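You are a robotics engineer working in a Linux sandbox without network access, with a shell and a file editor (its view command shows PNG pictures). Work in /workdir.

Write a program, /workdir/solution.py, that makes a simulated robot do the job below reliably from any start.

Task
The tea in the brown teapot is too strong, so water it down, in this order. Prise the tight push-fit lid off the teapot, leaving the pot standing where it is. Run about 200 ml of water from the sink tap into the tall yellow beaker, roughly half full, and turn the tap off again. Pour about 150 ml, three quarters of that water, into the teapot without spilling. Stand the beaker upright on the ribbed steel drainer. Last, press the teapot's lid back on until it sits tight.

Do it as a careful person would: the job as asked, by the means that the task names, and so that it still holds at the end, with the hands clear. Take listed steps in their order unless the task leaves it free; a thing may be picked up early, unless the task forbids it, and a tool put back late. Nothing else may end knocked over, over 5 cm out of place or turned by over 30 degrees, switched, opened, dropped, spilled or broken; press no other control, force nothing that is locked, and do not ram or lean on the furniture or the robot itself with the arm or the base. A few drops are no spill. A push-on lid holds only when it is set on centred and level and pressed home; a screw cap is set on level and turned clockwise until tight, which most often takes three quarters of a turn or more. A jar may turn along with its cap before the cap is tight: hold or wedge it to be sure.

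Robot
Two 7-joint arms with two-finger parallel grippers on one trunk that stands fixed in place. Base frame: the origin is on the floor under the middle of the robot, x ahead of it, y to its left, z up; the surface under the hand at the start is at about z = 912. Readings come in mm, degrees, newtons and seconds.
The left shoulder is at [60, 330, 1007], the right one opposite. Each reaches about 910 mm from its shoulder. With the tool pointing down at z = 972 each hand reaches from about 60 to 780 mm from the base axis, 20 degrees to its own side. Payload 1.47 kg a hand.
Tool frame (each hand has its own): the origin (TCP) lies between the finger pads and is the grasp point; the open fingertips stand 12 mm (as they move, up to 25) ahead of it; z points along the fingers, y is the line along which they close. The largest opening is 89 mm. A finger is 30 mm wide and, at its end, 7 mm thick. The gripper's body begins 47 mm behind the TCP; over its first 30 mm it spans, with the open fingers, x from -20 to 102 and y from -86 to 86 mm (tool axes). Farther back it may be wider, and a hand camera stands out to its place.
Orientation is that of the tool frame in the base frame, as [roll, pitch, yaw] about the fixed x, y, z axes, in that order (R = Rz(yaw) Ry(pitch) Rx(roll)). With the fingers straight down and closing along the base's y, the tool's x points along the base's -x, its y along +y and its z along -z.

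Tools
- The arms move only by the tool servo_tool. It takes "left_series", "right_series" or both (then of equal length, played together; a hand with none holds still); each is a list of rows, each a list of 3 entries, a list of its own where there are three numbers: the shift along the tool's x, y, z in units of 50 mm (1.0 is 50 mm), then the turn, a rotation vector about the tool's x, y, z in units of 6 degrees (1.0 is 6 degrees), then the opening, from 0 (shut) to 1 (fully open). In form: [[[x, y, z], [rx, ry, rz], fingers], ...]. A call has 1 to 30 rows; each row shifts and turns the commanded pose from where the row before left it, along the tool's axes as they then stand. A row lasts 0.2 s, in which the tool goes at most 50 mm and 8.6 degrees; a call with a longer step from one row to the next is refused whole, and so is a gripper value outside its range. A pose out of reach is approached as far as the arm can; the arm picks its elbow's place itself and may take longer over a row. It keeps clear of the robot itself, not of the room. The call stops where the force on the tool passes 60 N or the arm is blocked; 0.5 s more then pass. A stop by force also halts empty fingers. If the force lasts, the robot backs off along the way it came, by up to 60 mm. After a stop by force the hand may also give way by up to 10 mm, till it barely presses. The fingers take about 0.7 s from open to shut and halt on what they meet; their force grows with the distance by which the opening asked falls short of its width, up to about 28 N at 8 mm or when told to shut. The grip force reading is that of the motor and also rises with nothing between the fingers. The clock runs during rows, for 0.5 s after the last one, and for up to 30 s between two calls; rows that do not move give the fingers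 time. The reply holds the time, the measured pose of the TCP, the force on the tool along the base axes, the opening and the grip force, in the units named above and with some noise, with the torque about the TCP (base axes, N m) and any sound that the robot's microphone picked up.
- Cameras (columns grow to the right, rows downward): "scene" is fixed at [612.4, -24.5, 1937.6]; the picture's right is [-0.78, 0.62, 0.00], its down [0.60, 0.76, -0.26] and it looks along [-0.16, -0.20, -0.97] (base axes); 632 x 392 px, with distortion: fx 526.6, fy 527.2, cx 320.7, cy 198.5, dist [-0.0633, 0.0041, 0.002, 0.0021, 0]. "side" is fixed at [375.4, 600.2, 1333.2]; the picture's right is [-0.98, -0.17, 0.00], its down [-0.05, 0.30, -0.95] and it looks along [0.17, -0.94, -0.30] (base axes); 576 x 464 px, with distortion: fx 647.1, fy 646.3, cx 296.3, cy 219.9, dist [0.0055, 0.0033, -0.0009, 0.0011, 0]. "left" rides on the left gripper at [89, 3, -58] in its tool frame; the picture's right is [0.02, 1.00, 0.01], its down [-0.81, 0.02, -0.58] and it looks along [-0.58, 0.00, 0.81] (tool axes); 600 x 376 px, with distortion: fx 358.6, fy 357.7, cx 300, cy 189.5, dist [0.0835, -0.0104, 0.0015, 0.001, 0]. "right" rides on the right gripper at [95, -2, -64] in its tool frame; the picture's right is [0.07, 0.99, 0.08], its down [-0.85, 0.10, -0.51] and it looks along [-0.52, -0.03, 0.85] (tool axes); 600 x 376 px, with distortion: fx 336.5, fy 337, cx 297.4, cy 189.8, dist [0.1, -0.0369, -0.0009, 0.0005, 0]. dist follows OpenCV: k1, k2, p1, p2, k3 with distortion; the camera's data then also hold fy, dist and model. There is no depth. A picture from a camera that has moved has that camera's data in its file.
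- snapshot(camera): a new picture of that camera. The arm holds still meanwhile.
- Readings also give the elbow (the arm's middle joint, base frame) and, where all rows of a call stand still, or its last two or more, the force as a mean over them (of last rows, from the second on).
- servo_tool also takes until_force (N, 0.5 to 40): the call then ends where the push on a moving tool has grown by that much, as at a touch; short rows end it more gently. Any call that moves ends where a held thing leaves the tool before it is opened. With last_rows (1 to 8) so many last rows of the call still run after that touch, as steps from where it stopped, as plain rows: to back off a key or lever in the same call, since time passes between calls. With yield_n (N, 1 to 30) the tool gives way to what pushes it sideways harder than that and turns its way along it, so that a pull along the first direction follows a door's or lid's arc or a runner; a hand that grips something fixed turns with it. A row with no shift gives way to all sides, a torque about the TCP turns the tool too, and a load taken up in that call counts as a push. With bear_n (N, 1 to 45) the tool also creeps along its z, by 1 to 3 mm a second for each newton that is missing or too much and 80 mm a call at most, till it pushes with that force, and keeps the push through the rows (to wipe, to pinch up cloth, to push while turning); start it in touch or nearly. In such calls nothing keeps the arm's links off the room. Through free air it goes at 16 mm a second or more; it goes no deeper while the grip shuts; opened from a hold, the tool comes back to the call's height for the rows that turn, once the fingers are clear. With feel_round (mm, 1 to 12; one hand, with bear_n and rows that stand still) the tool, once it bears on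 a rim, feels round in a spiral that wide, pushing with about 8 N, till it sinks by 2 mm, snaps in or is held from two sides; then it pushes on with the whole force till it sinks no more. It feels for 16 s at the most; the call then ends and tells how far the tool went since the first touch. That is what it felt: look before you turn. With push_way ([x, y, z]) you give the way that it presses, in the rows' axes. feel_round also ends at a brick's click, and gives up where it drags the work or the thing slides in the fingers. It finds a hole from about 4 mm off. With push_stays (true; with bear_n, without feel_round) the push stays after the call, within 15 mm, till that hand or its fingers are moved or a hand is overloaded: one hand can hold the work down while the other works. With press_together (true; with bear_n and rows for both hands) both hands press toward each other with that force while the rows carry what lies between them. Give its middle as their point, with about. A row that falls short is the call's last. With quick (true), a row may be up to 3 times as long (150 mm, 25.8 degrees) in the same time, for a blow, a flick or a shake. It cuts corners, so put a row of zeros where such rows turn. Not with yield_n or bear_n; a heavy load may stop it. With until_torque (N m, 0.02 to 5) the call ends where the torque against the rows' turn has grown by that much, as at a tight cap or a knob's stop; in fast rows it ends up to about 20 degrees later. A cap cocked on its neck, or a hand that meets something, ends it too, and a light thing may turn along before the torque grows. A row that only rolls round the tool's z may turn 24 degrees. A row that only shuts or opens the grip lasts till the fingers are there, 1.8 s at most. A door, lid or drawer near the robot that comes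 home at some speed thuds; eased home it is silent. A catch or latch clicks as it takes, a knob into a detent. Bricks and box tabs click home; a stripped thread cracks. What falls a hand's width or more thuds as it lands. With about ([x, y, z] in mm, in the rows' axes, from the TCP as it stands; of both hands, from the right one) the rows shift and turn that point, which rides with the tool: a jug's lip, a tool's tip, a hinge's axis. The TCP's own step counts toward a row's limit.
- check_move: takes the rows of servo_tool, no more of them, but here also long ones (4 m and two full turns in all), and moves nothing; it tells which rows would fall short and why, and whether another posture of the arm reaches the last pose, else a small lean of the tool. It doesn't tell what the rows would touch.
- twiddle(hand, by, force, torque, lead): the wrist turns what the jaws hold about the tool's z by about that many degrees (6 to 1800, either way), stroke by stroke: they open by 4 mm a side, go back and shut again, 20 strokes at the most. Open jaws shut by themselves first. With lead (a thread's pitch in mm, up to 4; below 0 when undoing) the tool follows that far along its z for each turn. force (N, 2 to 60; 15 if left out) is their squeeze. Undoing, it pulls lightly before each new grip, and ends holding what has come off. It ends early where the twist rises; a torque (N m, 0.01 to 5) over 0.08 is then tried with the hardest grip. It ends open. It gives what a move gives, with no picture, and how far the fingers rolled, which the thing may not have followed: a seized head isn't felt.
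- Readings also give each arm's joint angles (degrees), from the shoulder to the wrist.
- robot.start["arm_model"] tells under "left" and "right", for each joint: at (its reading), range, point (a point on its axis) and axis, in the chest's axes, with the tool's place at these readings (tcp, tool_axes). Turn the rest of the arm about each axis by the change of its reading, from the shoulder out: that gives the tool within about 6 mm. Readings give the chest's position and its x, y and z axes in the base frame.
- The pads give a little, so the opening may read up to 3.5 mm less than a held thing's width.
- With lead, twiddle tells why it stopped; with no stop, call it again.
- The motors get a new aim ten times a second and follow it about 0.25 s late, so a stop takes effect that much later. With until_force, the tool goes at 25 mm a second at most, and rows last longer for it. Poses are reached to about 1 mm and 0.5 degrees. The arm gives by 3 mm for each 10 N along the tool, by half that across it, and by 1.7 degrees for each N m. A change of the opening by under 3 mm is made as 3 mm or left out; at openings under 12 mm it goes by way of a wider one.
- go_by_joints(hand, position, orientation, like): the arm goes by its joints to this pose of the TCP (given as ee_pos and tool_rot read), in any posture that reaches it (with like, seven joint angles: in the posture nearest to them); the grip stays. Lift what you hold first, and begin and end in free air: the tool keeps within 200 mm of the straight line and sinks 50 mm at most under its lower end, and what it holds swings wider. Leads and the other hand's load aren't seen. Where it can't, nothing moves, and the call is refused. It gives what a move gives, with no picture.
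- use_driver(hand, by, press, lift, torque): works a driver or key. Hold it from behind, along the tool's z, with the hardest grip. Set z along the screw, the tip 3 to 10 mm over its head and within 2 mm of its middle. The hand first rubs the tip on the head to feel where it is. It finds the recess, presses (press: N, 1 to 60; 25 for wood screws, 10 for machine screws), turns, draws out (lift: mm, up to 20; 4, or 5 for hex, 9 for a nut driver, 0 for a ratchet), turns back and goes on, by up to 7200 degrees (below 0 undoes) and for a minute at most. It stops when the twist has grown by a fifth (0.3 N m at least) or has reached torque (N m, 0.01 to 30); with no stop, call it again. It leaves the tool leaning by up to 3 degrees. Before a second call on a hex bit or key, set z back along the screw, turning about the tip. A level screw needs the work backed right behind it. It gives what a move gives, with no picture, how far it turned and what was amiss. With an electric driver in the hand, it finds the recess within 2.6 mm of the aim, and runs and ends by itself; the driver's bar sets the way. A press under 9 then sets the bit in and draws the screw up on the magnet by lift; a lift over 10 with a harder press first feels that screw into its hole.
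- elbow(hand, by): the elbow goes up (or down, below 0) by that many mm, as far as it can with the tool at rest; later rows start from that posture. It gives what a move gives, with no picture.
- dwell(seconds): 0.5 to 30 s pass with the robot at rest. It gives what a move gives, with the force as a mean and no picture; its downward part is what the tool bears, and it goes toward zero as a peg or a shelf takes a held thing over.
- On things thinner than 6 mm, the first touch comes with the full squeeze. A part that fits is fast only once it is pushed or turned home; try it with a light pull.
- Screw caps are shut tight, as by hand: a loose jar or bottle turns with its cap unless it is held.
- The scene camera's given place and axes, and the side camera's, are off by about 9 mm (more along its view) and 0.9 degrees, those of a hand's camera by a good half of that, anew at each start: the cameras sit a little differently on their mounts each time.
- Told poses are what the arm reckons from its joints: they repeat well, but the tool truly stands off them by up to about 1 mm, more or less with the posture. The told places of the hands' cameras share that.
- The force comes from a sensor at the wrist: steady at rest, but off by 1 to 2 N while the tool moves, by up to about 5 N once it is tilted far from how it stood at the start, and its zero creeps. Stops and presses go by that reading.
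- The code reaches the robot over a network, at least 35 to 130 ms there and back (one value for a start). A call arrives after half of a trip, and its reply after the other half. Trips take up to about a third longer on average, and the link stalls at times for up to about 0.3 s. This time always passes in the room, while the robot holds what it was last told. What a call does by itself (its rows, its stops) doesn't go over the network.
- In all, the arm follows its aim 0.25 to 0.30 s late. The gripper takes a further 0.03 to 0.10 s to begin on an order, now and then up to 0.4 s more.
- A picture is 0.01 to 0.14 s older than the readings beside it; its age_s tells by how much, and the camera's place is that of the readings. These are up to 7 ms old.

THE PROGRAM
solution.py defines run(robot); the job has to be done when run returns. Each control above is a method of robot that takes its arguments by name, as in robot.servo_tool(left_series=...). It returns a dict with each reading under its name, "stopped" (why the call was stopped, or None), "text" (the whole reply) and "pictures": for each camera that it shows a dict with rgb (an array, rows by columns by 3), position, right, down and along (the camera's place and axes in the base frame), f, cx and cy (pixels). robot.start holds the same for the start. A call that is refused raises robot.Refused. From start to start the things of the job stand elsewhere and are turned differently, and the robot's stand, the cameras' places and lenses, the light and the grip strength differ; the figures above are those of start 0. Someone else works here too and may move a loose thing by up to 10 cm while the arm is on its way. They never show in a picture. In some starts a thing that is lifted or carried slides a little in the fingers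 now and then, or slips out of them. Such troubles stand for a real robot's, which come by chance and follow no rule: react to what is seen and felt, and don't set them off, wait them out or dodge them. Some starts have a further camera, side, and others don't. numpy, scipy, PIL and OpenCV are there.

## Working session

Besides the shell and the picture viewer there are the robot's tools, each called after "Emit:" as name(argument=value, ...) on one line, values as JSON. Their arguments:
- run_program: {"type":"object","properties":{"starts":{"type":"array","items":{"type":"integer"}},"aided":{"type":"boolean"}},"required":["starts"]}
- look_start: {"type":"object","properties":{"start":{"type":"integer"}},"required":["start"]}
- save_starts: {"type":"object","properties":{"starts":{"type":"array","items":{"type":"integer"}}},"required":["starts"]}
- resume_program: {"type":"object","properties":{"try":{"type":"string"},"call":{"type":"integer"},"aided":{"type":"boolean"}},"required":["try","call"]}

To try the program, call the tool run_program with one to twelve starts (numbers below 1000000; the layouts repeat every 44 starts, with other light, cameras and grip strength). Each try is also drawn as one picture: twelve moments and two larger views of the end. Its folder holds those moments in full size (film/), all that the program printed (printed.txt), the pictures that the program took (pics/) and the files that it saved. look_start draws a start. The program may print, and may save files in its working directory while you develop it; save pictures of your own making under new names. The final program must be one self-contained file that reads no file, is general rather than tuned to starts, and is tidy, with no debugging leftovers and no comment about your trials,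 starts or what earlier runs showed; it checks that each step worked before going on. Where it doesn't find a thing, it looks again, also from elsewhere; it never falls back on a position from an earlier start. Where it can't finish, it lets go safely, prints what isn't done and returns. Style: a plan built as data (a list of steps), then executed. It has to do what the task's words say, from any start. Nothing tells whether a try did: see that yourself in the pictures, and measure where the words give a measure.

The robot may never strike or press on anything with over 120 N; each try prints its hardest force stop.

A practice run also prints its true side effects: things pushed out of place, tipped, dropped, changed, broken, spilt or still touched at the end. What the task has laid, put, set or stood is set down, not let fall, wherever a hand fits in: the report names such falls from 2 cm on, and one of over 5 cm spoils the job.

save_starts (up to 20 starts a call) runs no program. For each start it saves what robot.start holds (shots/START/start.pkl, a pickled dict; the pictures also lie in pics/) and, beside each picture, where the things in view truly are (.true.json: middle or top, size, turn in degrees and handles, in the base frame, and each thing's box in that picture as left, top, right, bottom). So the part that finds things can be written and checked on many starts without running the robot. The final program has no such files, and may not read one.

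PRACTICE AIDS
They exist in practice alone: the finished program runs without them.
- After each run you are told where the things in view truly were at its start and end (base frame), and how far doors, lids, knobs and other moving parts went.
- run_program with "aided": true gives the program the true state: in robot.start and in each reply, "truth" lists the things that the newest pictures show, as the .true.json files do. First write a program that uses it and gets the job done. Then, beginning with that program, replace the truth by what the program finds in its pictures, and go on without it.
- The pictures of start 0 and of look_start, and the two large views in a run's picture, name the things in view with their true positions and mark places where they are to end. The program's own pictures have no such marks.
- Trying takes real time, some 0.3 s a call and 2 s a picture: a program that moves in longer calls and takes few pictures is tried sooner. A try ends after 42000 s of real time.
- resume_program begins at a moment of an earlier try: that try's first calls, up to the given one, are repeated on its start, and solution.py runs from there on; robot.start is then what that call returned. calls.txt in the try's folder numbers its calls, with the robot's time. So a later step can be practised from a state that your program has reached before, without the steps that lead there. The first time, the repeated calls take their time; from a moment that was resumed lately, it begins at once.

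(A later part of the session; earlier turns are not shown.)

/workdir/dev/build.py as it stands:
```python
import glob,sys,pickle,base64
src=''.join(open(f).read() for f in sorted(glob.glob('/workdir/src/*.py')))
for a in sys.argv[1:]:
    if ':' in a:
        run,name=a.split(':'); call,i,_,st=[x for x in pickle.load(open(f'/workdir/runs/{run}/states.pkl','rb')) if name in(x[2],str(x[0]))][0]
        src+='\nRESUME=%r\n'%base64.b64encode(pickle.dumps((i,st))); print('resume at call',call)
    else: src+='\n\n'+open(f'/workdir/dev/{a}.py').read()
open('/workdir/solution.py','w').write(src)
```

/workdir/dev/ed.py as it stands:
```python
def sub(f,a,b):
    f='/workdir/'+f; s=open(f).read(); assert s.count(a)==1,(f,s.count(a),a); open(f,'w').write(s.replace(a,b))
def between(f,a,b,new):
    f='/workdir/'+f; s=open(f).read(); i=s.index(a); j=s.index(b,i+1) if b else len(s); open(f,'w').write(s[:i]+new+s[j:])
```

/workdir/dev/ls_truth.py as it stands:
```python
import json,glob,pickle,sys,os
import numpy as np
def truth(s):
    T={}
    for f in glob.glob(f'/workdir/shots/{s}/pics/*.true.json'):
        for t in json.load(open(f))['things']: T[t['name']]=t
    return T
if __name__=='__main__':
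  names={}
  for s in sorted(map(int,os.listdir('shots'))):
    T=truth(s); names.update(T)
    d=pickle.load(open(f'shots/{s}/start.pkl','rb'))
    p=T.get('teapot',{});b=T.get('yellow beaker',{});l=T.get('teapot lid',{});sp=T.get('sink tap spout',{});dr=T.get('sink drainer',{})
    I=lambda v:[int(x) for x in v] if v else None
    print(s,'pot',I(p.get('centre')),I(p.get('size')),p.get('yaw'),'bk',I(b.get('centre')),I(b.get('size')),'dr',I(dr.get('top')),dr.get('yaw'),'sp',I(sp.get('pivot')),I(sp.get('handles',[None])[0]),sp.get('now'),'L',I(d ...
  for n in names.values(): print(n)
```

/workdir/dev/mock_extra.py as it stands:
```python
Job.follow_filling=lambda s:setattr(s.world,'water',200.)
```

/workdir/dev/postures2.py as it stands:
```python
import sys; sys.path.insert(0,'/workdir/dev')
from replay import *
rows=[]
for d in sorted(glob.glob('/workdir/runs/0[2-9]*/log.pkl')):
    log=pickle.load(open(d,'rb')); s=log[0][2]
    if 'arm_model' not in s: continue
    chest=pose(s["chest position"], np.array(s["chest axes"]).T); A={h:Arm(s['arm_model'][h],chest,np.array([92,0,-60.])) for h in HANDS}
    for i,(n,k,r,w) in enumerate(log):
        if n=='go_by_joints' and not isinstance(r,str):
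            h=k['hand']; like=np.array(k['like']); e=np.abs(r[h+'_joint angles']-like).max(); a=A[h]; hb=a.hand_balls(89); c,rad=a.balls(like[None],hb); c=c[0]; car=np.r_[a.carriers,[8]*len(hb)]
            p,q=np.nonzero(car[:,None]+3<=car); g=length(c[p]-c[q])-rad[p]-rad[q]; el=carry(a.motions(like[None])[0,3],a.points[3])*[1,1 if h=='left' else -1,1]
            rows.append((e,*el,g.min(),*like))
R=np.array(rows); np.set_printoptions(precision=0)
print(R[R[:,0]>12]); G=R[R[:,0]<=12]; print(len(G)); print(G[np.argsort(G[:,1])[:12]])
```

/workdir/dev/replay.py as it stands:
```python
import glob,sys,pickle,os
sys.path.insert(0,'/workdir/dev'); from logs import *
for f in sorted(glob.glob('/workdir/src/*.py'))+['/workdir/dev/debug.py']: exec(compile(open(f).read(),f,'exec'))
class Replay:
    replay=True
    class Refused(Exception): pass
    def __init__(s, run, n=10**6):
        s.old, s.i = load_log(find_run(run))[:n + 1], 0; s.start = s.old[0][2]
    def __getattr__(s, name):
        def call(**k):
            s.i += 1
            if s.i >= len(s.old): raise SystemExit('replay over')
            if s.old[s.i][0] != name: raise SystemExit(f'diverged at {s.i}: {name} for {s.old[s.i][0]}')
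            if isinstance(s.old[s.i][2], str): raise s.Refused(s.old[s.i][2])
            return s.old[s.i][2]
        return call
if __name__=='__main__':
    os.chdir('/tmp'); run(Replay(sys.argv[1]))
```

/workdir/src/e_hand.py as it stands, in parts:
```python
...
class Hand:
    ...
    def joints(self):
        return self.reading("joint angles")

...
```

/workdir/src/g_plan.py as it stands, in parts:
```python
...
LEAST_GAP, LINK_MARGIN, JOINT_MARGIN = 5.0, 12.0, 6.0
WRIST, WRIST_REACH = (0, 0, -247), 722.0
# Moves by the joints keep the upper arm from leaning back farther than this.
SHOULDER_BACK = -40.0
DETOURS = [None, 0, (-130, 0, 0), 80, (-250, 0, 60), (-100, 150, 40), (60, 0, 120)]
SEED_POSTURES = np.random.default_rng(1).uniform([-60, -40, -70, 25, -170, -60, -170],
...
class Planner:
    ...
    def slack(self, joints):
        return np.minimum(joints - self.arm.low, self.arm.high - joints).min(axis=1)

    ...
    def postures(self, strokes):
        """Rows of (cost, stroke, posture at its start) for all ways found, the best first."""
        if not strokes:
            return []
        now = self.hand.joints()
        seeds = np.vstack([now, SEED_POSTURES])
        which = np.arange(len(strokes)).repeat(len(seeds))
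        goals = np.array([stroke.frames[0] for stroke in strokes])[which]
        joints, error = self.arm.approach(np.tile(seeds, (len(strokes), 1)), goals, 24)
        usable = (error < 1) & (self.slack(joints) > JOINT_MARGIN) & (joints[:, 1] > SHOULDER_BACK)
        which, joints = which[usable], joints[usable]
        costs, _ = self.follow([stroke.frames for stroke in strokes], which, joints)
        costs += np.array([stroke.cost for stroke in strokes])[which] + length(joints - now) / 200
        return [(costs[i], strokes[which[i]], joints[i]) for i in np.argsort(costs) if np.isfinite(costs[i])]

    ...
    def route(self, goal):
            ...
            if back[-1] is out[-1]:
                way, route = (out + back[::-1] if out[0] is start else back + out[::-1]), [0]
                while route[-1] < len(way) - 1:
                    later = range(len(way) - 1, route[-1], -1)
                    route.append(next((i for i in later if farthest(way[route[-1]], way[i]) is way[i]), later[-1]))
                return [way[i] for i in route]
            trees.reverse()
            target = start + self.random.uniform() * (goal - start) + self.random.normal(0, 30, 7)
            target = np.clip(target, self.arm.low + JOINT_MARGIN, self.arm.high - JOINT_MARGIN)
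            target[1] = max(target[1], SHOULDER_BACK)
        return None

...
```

```bash
cd /workdir && python dev/postures2.py 2>&1 | cut -c1-160
```

```text
[[  13.  137.  440. 1273.   40.  -58.   17.    7.   64.   62.   61.  -10.]
 [  40.  160.   80. 1133.   39. -103.  -71.   50.   83.   11.   91.   51.]
 [  26.  129.   80. 1153.   40.  -95.  -66.   59.  114.  108.  -44.  -74.]
 [  46.   32.   92. 1184.   40.  109.   56. -108.   62.   54.   78.  -38.]
 [ 122. -145.  202. 1181.   40.  -29.  -64.   16.  139.   71.   63.  -60.]
 [ 121. -168.  218. 1163.   40.  -23.  -68.   17.  139.   65.   61.  -52.]
 [  83. -139.  390. 1221.   37.    9.  -52.  -33.  115.  -75.   21.   44.]
 [  19. -186.  328. 1175.   40.   -9.  -63.  -45.  128. -140.  -53.  103.]
 [  17. -200.  385. 1142.   40.    3.  -69.  -56.  137. -144.  -60.   95.]
 [ 122. -145.  202. 1181.   40.  -29.  -64.   16.  139.   71.   63.  -60.]
 [  26.  -28.  434. 1272.   39.   39.  -36.  -29.  115.  -39.   27.   33.]
 [ 136.  -62.  468. 1241.   40.   45.  -48.  -14.  123.   16.   60.   19.]
 [ 187. -101.  374. 1254.   38.   -1.  -38.  -61.  142. -119.  -72.   62.]
 [  16.  113.  308. 1299.   40.   18.    1.    5.  126.   12.  -18.  -11.]]
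487
[[   9. -187.  339. 1173.   40.   -8.  -62.  -52.  135. -136.  -62.   92.]
 [   9. -163.  300. 1203.   40.  -18.  -55.  -48.  133. -129.  -64.   88.]
 [   1. -130.  373. 1232.   40.   -1.  -45.  -60.  135.   52.   90. -104.]
 [   1. -129.  207. 1202.   40.  -27.  -58.   29.  142.  -78.   15.  -12.]
 [   2. -123.  389. 1235.   40.    7.  -47.  -46.  136. -109.  -35.   72.]
 [   3. -122.  253. 1230.   40.  -31.  -50.  -31.  116. -129.  -49.  107.]
 [   3. -115.  359. 1246.   38.   -4.  -42.  -53.  148. -118.  -66.   64.]
 [   3. -114.  380. 1244.   40.    5.  -45.  -40.  134. -130.  -59.   92.]
 [   1. -105.  368. 1252.   38.   -2.  -39.  -59.  145. -119.  -70.   62.]
 [   1. -102.  236. 1238.   39.  -18.  -45.   50.  136.   16.    4.   16.]
 [   2. -101.  396. 1249.   37.   10.  -42.  -46.  138. -103.  -29.   52.]
 [   0.  -99.  380. 1253.   38.   23.  -44.   18.  152.   91.   36. -115.]]
```

```bash
cd /workdir && sed -n 1,330p src/k_job.py
```

```text
# ---------------------------------------------------------------- the steps

FILL_ML, POURED_SHARE = 200.0, 0.75
# The beaker keeps 50 ml at this tilt, and this much less for each further degree.
TILT_FOR_50_ML, ML_PER_DEGREE = 77.6, 7.0
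# Where the lid is tried round the place at which the pot's mouth was seen.
SEAT_OFFSETS = np.vstack([np.zeros(3), ring(3.5, 0, 6), ring(6.8, 0, 11)])
# Where the left hand may wait, with heights over the drainer; the right hand's places mirror these.
PARKING = np.array([(380, 340, 400), (330, 400, 470), (250, 450, 400)])


class Job:
    """The actions of the plan. Each raises Failed where it didn't work, and skips what is done already."""

    def __init__(self, robot):
        self.world = World(robot)
        self.eyes = Eyes(self.world)
        self.link, self.left, self.right = self.world.link, self.world.left, self.world.right
        self.pot, self.lid, self.beaker = self.world.things
        self.overviews = [self.eyes.view(hand, robot.start["pictures"].get(hand.name)) for hand in self.world.hands]
        self.tap_views = []
        self.lever = self.lever_aim = self.lever_shut = None
        self.filled = 0.0

    def reach(self, hand, strokes, **surroundings):
        return reach(self.world, hand, strokes, **surroundings)

    def park(self, hand):
        if hand.load is self.beaker:
            raise Failed("the beaker is still in the hand")
        places, axes = PARKING * [1, hand.side, 1] + self.world.top * UP, aim(-10 * hand.side, 70)
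        if length(hand.tool()[:3, 3] - places).min() > 10:
            self.reach(hand, [Stroke([pose(place, axes)], cost) for cost, place in enumerate(places)])

    def clear_hands(self):
        for hand in (self.right, self.left):
            self.park(hand)

    # ---- looking

    def survey(self):
        """Find the sink, the teapot and the beaker, from one more pair of places at each try."""
        world, swerve = self.world, 8 * (len(self.overviews) - 2)
        world.sink = None
        for hand in world.hands:
            azimuths = -hand.side * (np.array([35, 45, 25]) + swerve)
            self.overviews.append(self.eyes.watch(hand, np.array([640, 0, world.top]), azimuths, [55, 62], [580, 640]))
        views = [view.behind(view.robot_balls) for view in self.overviews]
        sink, lead = find_sink(views, world.top)
        if lead < 1.1:
            raise Failed("the sink was not found")
        self.settle_tap(views, sink)
        for thing in (self.beaker, self.pot):
            if thing.frame is None and not self.eyes.search(thing, self.overviews):
                raise Failed(f"the {thing.name} was not found")

    def look_closer(self):
        """See the tap and the beaker from near with both cameras, which also settles their mounts."""
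        tap = carry(self.world.sink, [-45, 40, 150])
        for hand, azimuths in ((self.left, [-15, -30, 0]), (self.right, [35, 20, 50])):
            view = self.eyes.watch(hand, tap, azimuths, [35, 45], [370, 430], ["tap", "lever"])
            self.tap_views.append(view.behind(view.robot_balls))
            self.find(self.beaker, hand, [60, 75, 45])
            if hand is self.left:
                self.park(hand)
        self.settle_tap(self.tap_views, self.world.sink)

    def settle_tap(self, views, sink):
        sink = fit_tap(views, sink)
        views = self.tap_views + [view.behind(view.robot_balls) for view in self.overviews]
        self.world.sink, self.world.neck = sink, fit_neck(views, sink)

    def look_at(self, thing, hand, elevations, distances=(230, 290, 360)):
        top = np.r_[thing.foot()[:2], self.world.top + thing.profile[-1, 1]]
        azimuths = bearing(hand, top) + np.array([0, 25, -25, 50, -50])
        return self.eyes.watch(hand, top, azimuths, elevations, distances, [thing.name, "lid"])

    def find(self, thing, hand, elevations):
        """See afresh where a thing stands: from near where it was, from farther off, then all over the drainer."""
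        for distances in ((230, 290, 360), (430, 500)):
            with contextlib.suppress(NoWay):
                if self.eyes.sight(thing, self.look_at(thing, hand, elevations, distances)):
                    return
        if not any(self.eyes.search(thing, [view]) for view in self.drainer_views(hand)):
            raise Missing(f"the {thing.name} was not found standing on the drainer")

    def drainer_views(self, hand):
        middle = self.world.drainer_middle()
        for swerve in (0, 30, -30):
            azimuths = bearing(hand, middle) + swerve + np.array([0, 10, -10])
            yield self.eyes.watch(hand, middle, azimuths, [75, 60], [520, 450], ["teapot", "lid", "beaker"])

    def confirm(self, thing, hand, within):
        """Check from where the hand is that the thing has not been moved; gives the view."""
        view = self.eyes.view(hand)
        if not self.eyes.unmoved(thing, view, within):
            raise Moved(f"the {thing.name} is not where it was")
        return view

    def confirm_load(self, hand):
        """Measure how the load lies in the fingers and check that the way planned still suits it; gives the view."""
        view, before = self.eyes.view(hand), hand.load.frame
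        self.eyes.settle_load(hand, [view])
        change = np.linalg.inv(before) @ hand.load.frame
        if length(change[:3, 3]) > 10 or lean_of(change) > (12 if hand.load is self.lid else 6):
            raise Moved(f"the {hand.load.name} slid in the fingers")
        return view

    def set_down(self, hand, spot, azimuth, opening):
        """From above a free spot: lower the load till it stands, and let go."""
        top = hand.tool()[2, 3]
        self.eyes.check_others(self.confirm_load(hand))
        hand.glide([raised(standing(hand, spot, azimuth), 25)], mm=25)
        hand.way_out = [(top - hand.tool()[2, 3]) * UP]
        self.confirm_load(hand)
        down = standing(hand, spot, azimuth)
        touched = hand.feel([raised(down, 15), raised(down, -15)], mm=2.5, until_force=3.5)
        if not touched or hand.tool()[2, 3] > down[2, 3] + 8:
            raise Failed(f"the {hand.load.name} did not come to stand on the drainer")
        hand.release(opening)

    # ---- the lid

    def trace_lid(self):
        """After a slip, see whether the lid lies on the pot or on the drainer."""
        if self.lid.fallen:
            self.lid.frame = pose([*self.lid.foot()[:2], self.world.top])
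            self.pot.covered = not self.eyes.mouth_is_open(self.look_at(self.pot, self.right, [90, 84, 70]))
            if not self.pot.covered:
                self.find(self.lid, self.right, [85, 70, 55])
            self.lid.fallen = False

    def leans_at(self, feet, without):
        """The leans of the grasp with which the lid can be set on one of these feet, and what each costs."""
        planner, costs = Planner(self.world, self.right, KNOB_OPENING, without), {}
        for lean in LID_LEANS:
            strokes = [stroke for foot in feet for stroke in knob_strokes(self.right, foot, {lean: lean / 12})]
            costs[lean] = min([row[0] for row in planner.postures(planner.ranked(strokes)[:10])], default=40)
        return costs

    def grasp_knob(self, leans):
        hand, seen = self.right, self.pot if self.pot.covered else self.lid
        hand.grip(KNOB_OPENING)
        note = self.reach(hand, knob_strokes(hand, self.lid.foot(), leans), without=[seen.name, "lid"]).note
        self.confirm(seen, hand, 8)
        hand.glide([raised(knob_grasp(self.lid.foot(), *note), 35)])
        hand.way_out = [90 * UP]
        self.confirm(seen, hand, 6)
        grasp = knob_grasp(self.lid.foot(), *note)
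        if hand.feel([raised(grasp, 25), grasp], until_force=6):
            hand.glide([raised(hand.tool(), 5)])
        hand.take(self.lid)
        if self.pot.covered:
            self.pot.covered, self.pot.handled = False, True
            hand.feel([raised(hand.tool(), 12)], mm=1.5)
        hand.back_out()

    def prise_lid_off(self):
        self.trace_lid()
        if self.pot.covered:
            self.find(self.pot, self.right, [90, 84, 70])
            spots = [spot for spot, _ in self.world.free_spots(self.lid, LID_RADIUS + 8)]
            self.grasp_knob(self.leans_at(spots, ["lid"]))
            self.confirm(self.pot, self.right, 15)

    def lay_lid_down(self):
        hand, strokes = self.right, []
        if hand.load is not self.lid:
            return

        def spot_cost(spot, gap):
            return max(60 - gap, 0) / 20 + max(200 - length(spot - self.beaker.foot()), 0) / 50

        for (spot, gap), swerve in itertools.product(self.world.free_spots(self.lid, LID_RADIUS + 8), span(90, 30)):
            note = (spot, bearing(hand, spot) + swerve)
            down = standing(hand, *note)
            strokes.append(Stroke([raised(down, 160), raised(down, 8)], spot_cost(spot, gap) + abs(swerve) / 90, note))
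        self.set_down(hand, *self.reach(hand, strokes, opening=KNOB_OPENING).note, KNOB_OPENING)
        hand.back_out()
        self.eyes.sight(self.lid, self.eyes.view(hand))

    def pick_lid_up(self):
        hand = self.right
        if hand.load is self.lid:
            return
        self.park(self.left)
        self.trace_lid()
        self.find(self.pot, hand, [90, 80, 70])
        if not self.pot.covered:
            self.find(self.lid, hand, [85, 70, 55])
        self.grasp_knob(self.leans_at([self.pot.foot() + LID_SEAT_HEIGHT * UP], ["teapot", "lid"]))

    def press_lid_on(self):
        """The lid is measured beside the pot, since above it the two blend."""
        hand = self.right

        def seated(azimuth):
            return standing(hand, self.pot.foot() + LID_SEAT_HEIGHT * UP, azimuth)

        straight, strokes = bearing(hand, self.pot.foot()), []
        for azimuth, side in itertools.product(straight + span(90, 30), (90, -90, 140, -140)):
            above = raised(seated(azimuth), 70)
            beside = shifted(above, 130 * heading(azimuth + side))
            cost = abs(azimuth - straight) / 90 + length((beside - hand.tool())[:3, 3]) / 300 + abs(side) / 100
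            strokes.append(Stroke([beside, above, seated(azimuth)], cost, azimuth))
        azimuth = self.reach(hand, strokes, opening=KNOB_OPENING, without=["teapot"]).note
        self.confirm_load(hand)
        hand.glide([raised(seated(azimuth), 70)])
        self.confirm(self.pot, hand, 8)
        hand.glide([raised(seated(azimuth), 40)])
        hand.way_out = [70 * UP]
        self.confirm(self.pot, hand, 6)
        self.link.sounds.clear()
        self.feel_for_seat(seated(azimuth))
        hand.release(KNOB_OPENING)
        self.pot.covered = self.pot.handled = True
        hand.back_out()
        if not self.link.lid_is_tight():
            raise Failed("the lid came loose again")

    def touch_pot(self, place):
        """Rest the lid lightly on the pot; gives the tool's height there."""
        hand = self.right
        if not self.link.lid_is_tight():
            hand.glide([raised(hand.tool(), 6), raised(place, 10)], mm=10)
            hand.feel([raised(place, 7), raised(place, -20)], mm=2, until_force=3)
        return hand.tool()[2, 3]

    def press_home(self, forces):
        """Press harder and harder till the lid snaps, then ease off; tells whether it did."""
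        for force in forces:
            self.right.bear_down(force)
            if self.link.lid_is_tight():
                break
        self.right.bear_down(3)
        return self.link.lid_is_tight()

    def feel_for_seat(self, seat):
        """Press the lid on at the seat, or else round it wherever it rests higher than flat on the rim.

        Where it is centred, its tight fit holds it up. A fresh grip lets a cocked lid fall level.
        """
        flat = -np.inf
        for offset in SEAT_OFFSETS:
            place = shifted(seat, offset)
            if self.touch_pot(place) > flat + 1.2 or self.link.lid_is_tight():
                if self.press_home((14, 22)):
                    return
                self.right.grip(KNOB_WIDTH + 8)
                self.right.grip(0.0)
                flat = self.touch_pot(place)
                if self.press_home((18, 34)):
                    return
        raise Failed("the lid does not sit tight")

    # ---- the beaker

    def make_room_for_beaker(self):
        """Lift the beaker by its rim to where the left hand can get round it."""
        hand, world, strokes = self.right, self.world, []
        spots = [spot for spot, _ in world.free_spots(self.beaker, 40, 35)]
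        tester = Planner(world, self.left, FULL_OPENING, ["beaker"])
        costs = [min([row[0] for row in tester.postures(tester.ranked(side_strokes(spot))[:4])], default=np.inf)
                 for spot in spots]
        self.park(self.left)
        self.find(self.beaker, hand, [85, 70, 55])
        note = self.reach(hand, rim_strokes(hand, self.beaker.foot()), without=["beaker"]).note
        self.confirm(self.beaker, hand, 8)
        hand.glide([raised(rim_grasp(self.beaker.foot(), *note), 45)])
        hand.way_out = [120 * UP]
        self.confirm(self.beaker, hand, 6)
        grasp = rim_grasp(self.beaker.foot(), *note)
        hand.glide([raised(grasp, 38), grasp], until_force=4)
        hand.take(self.beaker)
        for (spot, cost), swerve in itertools.product(zip(spots, costs), span(90, 30)):
            note = (spot, bearing(hand, spot) + swerve)
            down = standing(hand, *note)
            strokes.append(Stroke([raised(down, CARRY_HEIGHT), raised(down, 8)], cost + abs(swerve) / 90, note))
        self.set_down(hand, *self.reach(hand, strokes, opening=FULL_OPENING).note, FULL_OPENING)
        self.park(hand)

    def take_lying_beaker(self, hand):
        self.park(self.world.other(hand))
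        hand.grip(FULL_OPENING)
        note = self.reach(hand, lying_strokes(self.beaker.frame), without=["beaker"]).note
        planned = self.beaker.frame @ note
        seen = self.eyes.sight_lying(self.eyes.view(hand), [*planned[:2, 3], self.world.top], (60, 60))
        grasp = self.beaker.frame @ note
        if not seen or length((grasp - planned)[:3, 3]) > 15 or grasp[:3, 0] @ planned[:3, 0] < 0.98:
            raise Moved("the beaker is not where it was")
        hand.way_out = [-130 * grasp[:3, 2]]
        hand.glide([backed(grasp, 60)])
        hand.glide([grasp], until_force=4)
        hand.take(self.beaker)

    def find_beaker(self):
        """See where the beaker stands. Where it has fallen over, it is stood up first."""
        with contextlib.suppress(Missing):
            return self.find(self.beaker, self.left, [55, 70, 40])
        middle = self.world.drainer_middle()
        if any(self.eyes.sight_lying(view, middle, (280, 250)) for view in self.drainer_views(self.left)):
            self.world.water = 0.0
            try:
                self.take_lying_beaker(self.left)
            except NoWay:
                self.take_lying_beaker(self.right)
            self.stand_beaker()
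            self.park(self.right)
        return self.find(self.beaker, self.left, [55, 70, 40])

    def approach_beaker(self):
        self.find_beaker()
        return self.reach(self.left, side_strokes(self.beaker.foot()), without=["beaker"]).note

    def pick_beaker_up(self):
        hand = self.left
        if hand.load is self.beaker:
            return
        self.stand_beaker()
        self.park(self.right)
        try:
            note = self.approach_beaker()
        except NoWay:
            self.make_room_for_beaker()
            note = self.approach_beaker()
        self.eyes.check_others(self.confirm(self.beaker, hand, 8))
        hand.glide([backed(side_grasp(self.beaker.foot(), *note), 70)])
        hand.way_out = [CARRY_HEIGHT * UP]
```

```bash
cd /workdir && sed -n 330,605p src/k_job.py
```

```text
        hand.way_out = [CARRY_HEIGHT * UP]
        self.confirm(self.beaker, hand, 6)
        grasp = side_grasp(self.beaker.foot(), *note)
        hand.glide([backed(grasp, 55), grasp], mm=20)
        self.confirm(self.beaker, hand, 6)
        hand.take(self.beaker)
        hand.back_out()

    def stand_beaker(self):
        hand, strokes = self.beaker.hand, []
        if not hand:
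            return
        self.park(self.world.other(hand))
        roll = 180 if self.beaker.frame[0, 2] < -0.5 else 0

        def spot_cost(spot, gap):
            return max(60 - gap, 0) / 15 + length(spot - hand.arm.shoulder) / 200

        for (spot, gap), swerve in itertools.product(self.world.free_spots(self.beaker, 55), span(60, 20)):
            note = (spot, bearing(hand, spot) - 10 + swerve + roll)
            down = standing(hand, *note)
            frames = [raised(down, CARRY_HEIGHT + 5), down, raised(backed(down, 25), 10)]
            strokes.append(Stroke(frames, spot_cost(spot, gap) + abs(swerve) / 90, note))
        self.set_down(hand, *self.reach(hand, strokes, opening=FULL_OPENING).note, FULL_OPENING)
        hand.way_out.insert(0, 10 * UP - 25 * hand.tool()[:3, 2])
        hand.back_out()

    def check_beaker(self):
        """See that the beaker stands upright within the drainer, and set it down anew if it doesn't."""
        if self.beaker.fallen or not self.eyes.sight(self.beaker, self.eyes.view(self.left)):
            self.find_beaker()
        x, y, _ = carry(np.linalg.inv(self.world.sink), self.beaker.foot())
        if np.min((np.array([x, x, y, y]) - FREE_DRAINER) * [1, -1, 1, -1]) < 30:
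            self.pick_beaker_up()
            raise Failed("the beaker stood at the drainer's edge")

    # ---- the water

    def hold_under_tap(self):
        hand = self.left
        self.eyes.settle_load(hand, [self.eyes.view(hand)])
        self.settle_tap(self.tap_views, self.world.sink)
        frames = self.reach(hand, filling_strokes(self.world), without=["tap"]).frames
        hand.glide(frames, mm=22)
        hand.way_out = list(np.diff([frame[:3, 3] for frame in frames[::-1]], axis=0))

    def face_lever(self):
        """Bring the right hand before the tap's lever and see exactly where that is; gives the grasp on it."""
        hand, world = self.right, self.world
        hand.back_out()
        hand.grip(LEVER_OPENING)
        stroke = self.reach(hand, lever_strokes(world), without=["lever"])
        hand.glide(stroke.frames[:2])
        view = self.eyes.view(hand)
        self.tap_views.append(view.behind(view.robot_balls))
        world.sink, _ = best_placement(self.tap_views, TAP_BODY, world.sink, xs=span(4, 0.5), ys=span(4, 0.5))
        hand.way_out = [-60 * hand.tool()[:3, 2], (stroke.frames[0] - stroke.frames[1])[:3, 3]]
        return lever_grasp(world, *stroke.note)

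    def gauge(self):
        """The water that the left hand's camera sees in the beaker, or None."""
        view = self.eyes.view(self.left)
        return water_in(view, self.beaker.pose()) if self.eyes.settle_load(self.left, [view]) else None

    def weigh(self, seconds):
        """The middle of the time taken, and what the left hand bears in grams, from a zero that creeps."""
        now = self.link.wait(seconds)
        self.left.check_load()
        return now - seconds / 2, -self.left.reading("mean force")[2] / 9.81e-3

    def follow_filling(self):
        """With the lever in hand: open it to a gentle flow and follow the level till it is time to close it.

        The weight stands in for the level where that doesn't show.
        """
        world = self.world
        angle, flow, weights, levels = 0.0, 0.0, [], []
        zero = self.weigh(1)[1] - world.water
        while world.water + 3 * flow < FILL_ML:
            if not angle or len(weights) > 2 and flow < 2.5:
                angle, weights, levels = max(angle + 2, 5.5), [], []
                if angle > 22:
                    raise Failed("no water runs into the beaker")
                self.move_lever(lever_turned(world, self.lever, angle))
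            if not self.holds_lever():
                raise Failed("the lever slipped out of the fingers")
            seconds = np.clip((FILL_ML - world.water) / max(flow, 5) / 3 - 0.5, 0.5, 4 if len(weights) > 2 else 1.5)
            weights.append(self.weigh(seconds))
            seen = self.gauge()
            levels += [] if seen is None else [(self.link.readings["t"], seen)]
            history = levels if len(levels) > 1 else weights
            flow = np.polyfit(*np.transpose(history[-5:]), 1)[0] if len(history) > 1 else flow
            weight = weights[-1][1] + flow * seconds / 2
            zero = zero if seen is None else weight - seen
            world.water = weight - zero
        spare = (FILL_ML - world.water) / max(flow, 1) - 1.6
        if spare > 0.1:
            self.link.wait(spare)

    def run_water(self):
        hand = self.right
        self.shut_tap()
        if self.world.water > FILL_ML - 12:
            return
        self.lever = self.lever_aim = self.face_lever()
        try:
            hand.glide([backed(self.lever, 35), self.lever], until_force=8)
            hand.grip(0.0)
            self.lever_shut = hand.tool()
            if not self.holds_lever():
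                raise Failed("the fingers missed the tap's lever")
            self.follow_filling()
        finally:
            self.shut_tap()

    def holds_lever(self):
        return self.right.asked == 0 and abs(self.right.width() - LEVER_WIDTH) < 5

    def move_lever(self, frame):
        """Rows count from the pose last aimed at, which a hand on a stiff lever lags behind."""
        stopped = self.right.feel([frame], degrees=3, start=self.lever_aim)
        self.lever_aim = self.right.tool() if stopped else frame
        return stopped

    def turn_lever_home(self):
        """Aim the held lever farther and farther past its stop, then let go; tells whether it got there."""
        hand, wallward = self.right, self.world.sink[:3, 0]
        home = False
        for past in range(3, 24, 3):
            before = hand.tool()
            stopped = self.move_lever(shifted(self.lever, past * wallward))
            advance, beyond = ((hand.tool() - frame)[:3, 3] @ wallward for frame in (before, self.lever_shut))
            home = beyond > 3 or beyond > 0 and advance < 0.6 and length(hand.force()) > 24
            if home or stopped or length(hand.force()) > 45:
                break
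        hand.grip(LEVER_OPENING)
        self.move_lever(self.lever)
        return home

    def push_lever_home(self, force):
        """Push the lever against its stop with the side of the shut fingers; tells whether they met it."""
        hand, wallward = self.right, self.world.sink[:3, 0]
        if not hand.way_out:
            self.lever = self.face_lever()
        ready = shifted(self.lever, 8 * UP - 45 * wallward)
        hand.grip(LEVER_OPENING)
        hand.feel([backed(self.lever, 45)])
        hand.grip(0.0)
        hand.feel([backed(ready, 30), ready], until_force=8)
        met = hand.feel([shifted(ready, 55 * wallward)], mm=2, until_force=force)
        hand.feel([ready, backed(self.lever, 45)])
        return bool(met)

    def shut_tap(self):
        """Bring the lever against its stop, and see that the level stays."""
        if self.lever is None:
            return
        for force in (30, 36, 40):
            home = self.turn_lever_home() if self.holds_lever() else self.push_lever_home(force)
            if (home or force == 40) and self.level_stays():
                self.lever = None
                self.right.back_out()
                return
        raise Failed("the tap still runs")

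    def level_stays(self):
        if self.left.load is not self.beaker:
            return True
        weight, level = self.weigh(1)[1], self.gauge()
        self.link.wait(10)
        gain, later = self.weigh(1)[1] - weight, self.gauge()
        if level is None or later is None:
            return gain < 10
        self.world.water = later
        return later - level < 1.5

    def check_level(self):
        self.filled = self.world.water
        if self.filled < FILL_ML - 12:
            raise Failed("there is too little water in the beaker")

    def watch_pour(self, pour):
        """Place the right hand's camera so that it sees pot and beaker, clear of the left hand's swing."""
        hand, middle = self.right, self.pot.foot() + 80 * UP
        gripper, beaker = self.left.arm.hand_balls(self.left.width()), carry_balls(self.beaker.frame, BEAKER_BALLS)
        swing = [carry_balls(frame, balls) for balls, tilts in ((gripper, (30, 86)), (beaker, (0, 50)))
                 for frame in pour.frames(*tilts)[::2]]
        self.world.reserved = np.vstack(swing) + [0, 0, 0, 15]
        try:
            azimuths = bearing(hand, middle) + np.array([20, 0, 40, -20, 60, -40])
            return self.eyes.watch(hand, middle, azimuths, [50, 35, 65], [350, 420, 500], ["teapot"])
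        finally:
            self.world.reserved = np.zeros((0, 4))

    def pour(self):
        hand, world = self.left, self.world
        keep = self.filled - POURED_SHARE * (self.filled + FILL_ML) / 2
        if world.water < keep + 10:
            return
        self.find(self.pot, self.right, [90, 80, 70])
        self.park(self.right)
        pour = self.reach(hand, pouring_strokes(world)).note
        view = self.watch_pour(pour)
        tilt, deepest = 0.0, TILT_FOR_50_ML - (keep - 50) / ML_PER_DEGREE
        try:
            for goal in (30.0, 50.0, None):
                if not self.eyes.unmoved(self.pot, view, 8):
                    raise Moved("the teapot is not where it was")
                self.eyes.settle_load(hand, [view, self.eyes.view(hand)])
                if goal:
                    frames, tilt = pour.frames(tilt, goal), goal
                    hand.glide(frames, mm=20, degrees=4)
                    view = self.eyes.view(self.right)
            for _ in range(4):
                hand.glide(pour.frames(tilt, deepest), mm=20, degrees=1.6)
                self.link.wait(1.2)
                hand.glide(pour.frames(deepest, tilt), mm=20, degrees=6)
                self.link.wait(1)
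                seen = self.gauge()
                world.water = keep if seen is None else seen
                if world.water < keep + 10:
                    return
                deepest = min(deepest + 0.7 * (world.water - keep) / ML_PER_DEGREE, 86)
            raise Failed("too much water stayed in the beaker")
        finally:
            if hand.load:
                hand.glide(pour.frames(lean_of(self.beaker.pose()), 0), mm=20, degrees=4)


# ---------------------------------------------------------------- the plan

@dataclass(frozen=True)
class Step:
    """A part of the job. Where one of its actions fails, they are gone through again."""
    what: str
    actions: tuple
    tries: int = 7


PLAN = [
    Step("find the sink, the teapot and the beaker", (Job.survey,)),
    Step("look at the tap", (Job.look_closer,)),
    Step("prise the lid off the teapot", (Job.prise_lid_off, Job.lay_lid_down)),
    Step("run 200 ml of water into the beaker and turn the tap off",
         (Job.pick_beaker_up, Job.hold_under_tap, Job.run_water, Job.check_level)),
    Step("pour three quarters of the water into the teapot", (Job.pick_beaker_up, Job.pour)),
    Step("stand the beaker on the drainer", (Job.stand_beaker, Job.check_beaker)),
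    Step("press the lid back on", (Job.pick_lid_up, Job.press_lid_on)),
    Step("take the hands clear", (Job.clear_hands,)),
]
# What is still done where a step of the plan has failed for good.
WINDING_UP = [
    Step("turn the tap off", (Job.shut_tap,), 2),
    Step("set the beaker down", (Job.stand_beaker,), 2),
    Step("set the lid down", (Job.lay_lid_down,), 2),
    Step("take the hands clear", (Job.clear_hands,), 2),
]


def carry_out(step, job):
    for _ in range(step.tries):
        try:
            for action in step.actions:
                action(job)
            return True
        except (Failed, ValueError, cv2.error) as trouble:
            print(f"{step.what}: {trouble}")
    return False


def run(robot):
    job = Job(robot)
    left_over = list(itertools.dropwhile(lambda step: carry_out(step, job), PLAN))
    if left_over:
        left_over = left_over[:-1] + [step for step in WINDING_UP if not carry_out(step, job)]
    print("Not done: " + "; ".join(step.what for step in left_over) if left_over else "Done.")
```

```bash
cd /workdir && cat >> dev/postures2.py <<'E'
for name,m in [('j2<-32',R[:,6]<-32),('j2 -32..-25',(R[:,6]>=-32)&(R[:,6]<-25)),('j6<-55',R[:,10]<-55),('j4>135',R[:,8]>135),('easy',(R[:,6]>=-32)&(R[:,10]>=-55)&(R[:,8]<=135)&(np.abs(R[:,5])<90))]:
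    print(name,m.sum(),(R[m,0]>12).sum(),(R[m,0]>20).sum())
E
python dev/postures2.py 2>&1 | tail -5; cat dev/mockall.sh
```

```text
j2<-32 134 11 9
j2 -32..-25 98 0 0
j6<-55 13 2 1
j4>135 25 5 4
easy 342 2 0
cd /workdir; A=${1:-0}; B=${2:-44}
(timeout 570 python dev/mock.py "range($A,$B,2)" > /tmp/m0.txt 2>&1 & timeout 570 python dev/mock.py "range($A+1,$B,2)" > /tmp/m1.txt 2>&1; wait); cat /tmp/m0.txt /tmp/m1.txt | awk '{print $2}' | sort | uniq -c; grep -v " ok " /tmp/m0.txt /tmp/m1.txt | head -8 | cut -c1-200
```

```bash
cd /workdir && PYTHONPATH=dev python - <<'E'
from ed import sub
f='src/g_plan.py'
sub(f,'''# Moves by the joints keep the upper arm from leaning back farther than this.
SHOULDER_BACK = -40.0
''','''# Moves by the joints keep within these angles: for a more cramped posture the robot may choose another.
EASY_POSTURES = np.array([(-90, -31, -169, 3, -169, -55, -169), (90, 112, 169, 135, 169, 172, 169)])
''')
sub(f,'''        usable = (error < 1) & (self.slack(joints) > JOINT_MARGIN) & (joints[:, 1] > SHOULDER_BACK)
''','''        usable = (error < 1) & (joints == np.clip(joints, *EASY_POSTURES)).all(axis=1)
''')
sub(f,'''            target = np.clip(target, self.arm.low + JOINT_MARGIN, self.arm.high - JOINT_MARGIN)
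            target[1] = max(target[1], SHOULDER_BACK)
''','''            target = np.clip(target, *EASY_POSTURES)
''')
E
python dev/build.py debug; grep -n "def go_by_joints" -A14 dev/mock.py; bash dev/mockall.sh
```

```text
29:    def go_by_joints(s,hand,position,orientation,like):
30-        s.swings+=1; s.wet+=hand=='left' and s.job.world.water>0 and s.job.left.load is not None
31-        d=np.abs(np.array(like)-s.hands[hand].joints()).max(); s.set(hand,np.array(like)); return s.rep(d/45+1)
32-    def dwell(s,seconds): return s.rep(seconds+.6,**{h+'_mean force':[0,0,0] for h in HANDS})
33-    def snapshot(s,camera): s.pics=getattr(s,'pics',0)+1; return dict(pictures=s.start['pictures'],stopped=None)
34-def why(world,hand,st,k):
35-    p=Planner(world,hand,**k); q=hand.joints()[None]; best=(99,); path=[st.frames[0]]+trace(st.frames,15,5); q,_=p.arm.approach(q,path[0][None],30); em=0
36-    allb=['teapot','lid','beaker','tap','lever']; wo=list(k.get('without',()))+([hand.load.name] if hand.load else [])
37-    for i,T in enumerate(path):
38-        q,e=p.arm.approach(q,T[None],6); em=max(em,e[0]); c,r=p.arm.balls(q,p.hand_balls); c=c[0]; r=r+p.margins
39-        G={n:ball_gaps(c,world.balls([x for x in allb if x!=n])) for n in allb if n not in wo}; G['other']=ball_gaps(c,world.other(hand).bulk())-8
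40-        if world.sink is not None: G.update({n:box_gaps(carry(np.linalg.inv(world.sink),c),np.array([b])) for n,b in KITCHEN.items()})
41-        for n,g in G.items():
42-            g=g-r; g[p.own:]+=np.where(g[p.own:]>5,99,0); j=g.argmin(); nl=len(p.arm.link_balls)
43-            best=min(best,(round(min(g[j],98)),n,f'link{p.arm.carriers[j]}' if j<nl else str(p.hand_balls[j-nl].round().astype(int)),f'{i}/{len(path)}'))
     44 ok
```

```bash
cd /workdir && PYTHONPATH=dev python - <<'E'
from ed import sub
sub('dev/mock.py',"        d=np.abs(np.array(like)-s.hands[hand].joints()).max();","        if np.abs(np.clip(like,*EASY_POSTURES)-like).max()>1: print('  cramped ok ',hand,np.round(like).astype(int).tolist())\n        d=np.abs(np.array(like)-s.hands[hand].joints()).max();")
E
bash dev/mockall.sh; grep -h -A1 cramped /tmp/m0.txt /tmp/m1.txt | cut -c1-170 | head -30; head -5 /tmp/m0.txt | cut -c1-220
```

```text
     63 ok
  cramped ok  left [-6, -38, 40, 119, 123, 1, -96]
  cramped ok  left [-12, -35, 29, 110, 86, 34, -71]
  cramped ok  left [-17, -33, 19, 101, 50, 67, -46]
4 ok t181 c86 p36 sw10 wet0 cpu6 approach_be[-90,15]0.6 face_lever[48,38]3.8 pour[-60,-45,44]2.6 grasp_knob[33,12]3.3
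--
  cramped ok  left [-101, -30, 117, 67, -46, 7, 49]
12 ok t176 c84 p36 sw8 wet0 cpu6 approach_be[-30,15]1.6 face_lever[54,30]2.7 pour[-75,-45,44]2.7 grasp_knob[15,0]3.0
  cramped ok  right [28, -32, -27, 102, 3, 102, -23]
14 ok t189 c89 p36 sw14 wet0 cpu6 approach_be[-105,15]0.5 face_lever[54,30]2.3 pour[-75,-45,44]2.7 grasp_knob[-18,0]3.1
--
  cramped ok  right [100, 30, -122, 85, 32, 93, -41]
32 ok t186 c90 p36 sw16 wet0 cpu7 approach_be[-90,15]0.5 face_lever[54,38]2.6 pour[-60,-45,44]2.6 grasp_knob[25,0]3.0
  cramped ok  right [25, -33, -42, 111, 22, 94, -53]
34 ok t177 c83 p36 sw6 wet0 cpu6 approach_be[-90,15]1.0 face_lever[54,38]0.8 pour[-45,-45,44]2.5 grasp_knob[31,0]3.0
--
  cramped ok  right [101, 10, -98, 78, 21, 67, -24]
  cramped ok  left [-77, -39, 82, 90, 32, 5, 0]
42 ok t184 c87 p36 sw13 wet0 cpu6 approach_be[0,15]0.3 face_lever[42,38]3.2 pour[-60,-45,44]2.7 stand_beake[-37]2.6 grasp_knob[31,24]3.0
--
  cramped ok  right [45, -34, -27, 109, -35, 62, 30]
1 ok t185 c89 p36 sw14 wet0 cpu7 approach_be[-75,15]0.3 face_lever[54,38]1.8 pour[-45,-45,44]2.6 grasp_knob[33,12]3.3
--
  cramped ok  left [-26, -39, 57, 132, 16, -5, 18]
7 ok t173 c82 p36 sw4 wet0 cpu5 approach_be[-60,15]0.4 face_lever[54,38]1.1 pour[-45,-65,44]4.9 grasp_knob[25,24]3.4
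--
  cramped ok  left [-51, -34, 78, 132, -3, -16, 28]
11 ok t183 c88 p36 sw15 wet0 cpu6 approach_be[-45,15]0.5 face_lever[54,38]2.3 pour[-30,-65,44]4.6 grasp_knob[29,0]3.0
--
  cramped ok  right [127, -18, -98, 64, 107, -35, -120]
  cramped ok  right [103, -5, -88, 68, 80, 1, -84]
0 ok t169 c79 p36 sw0 wet0 cpu5 approach_be[-90,15]0.5 face_lever[54,38]1.7 pour[-75,-45,44]2.5 grasp_knob[5,12]3.5
2 ok t174 c79 p36 sw0 wet0 cpu6 approach_be[-90,15]0.5 face_lever[54,38]2.2 pour[-60,-45,44]2.6 grasp_knob[102,0]3.2
  cramped ok  left [-6, -38, 40, 119, 123, 1, -96]
  cramped ok  left [-12, -35, 29, 110, 86, 34, -71]
  cramped ok  left [-17, -33, 19, 101, 50, 67, -46]
```

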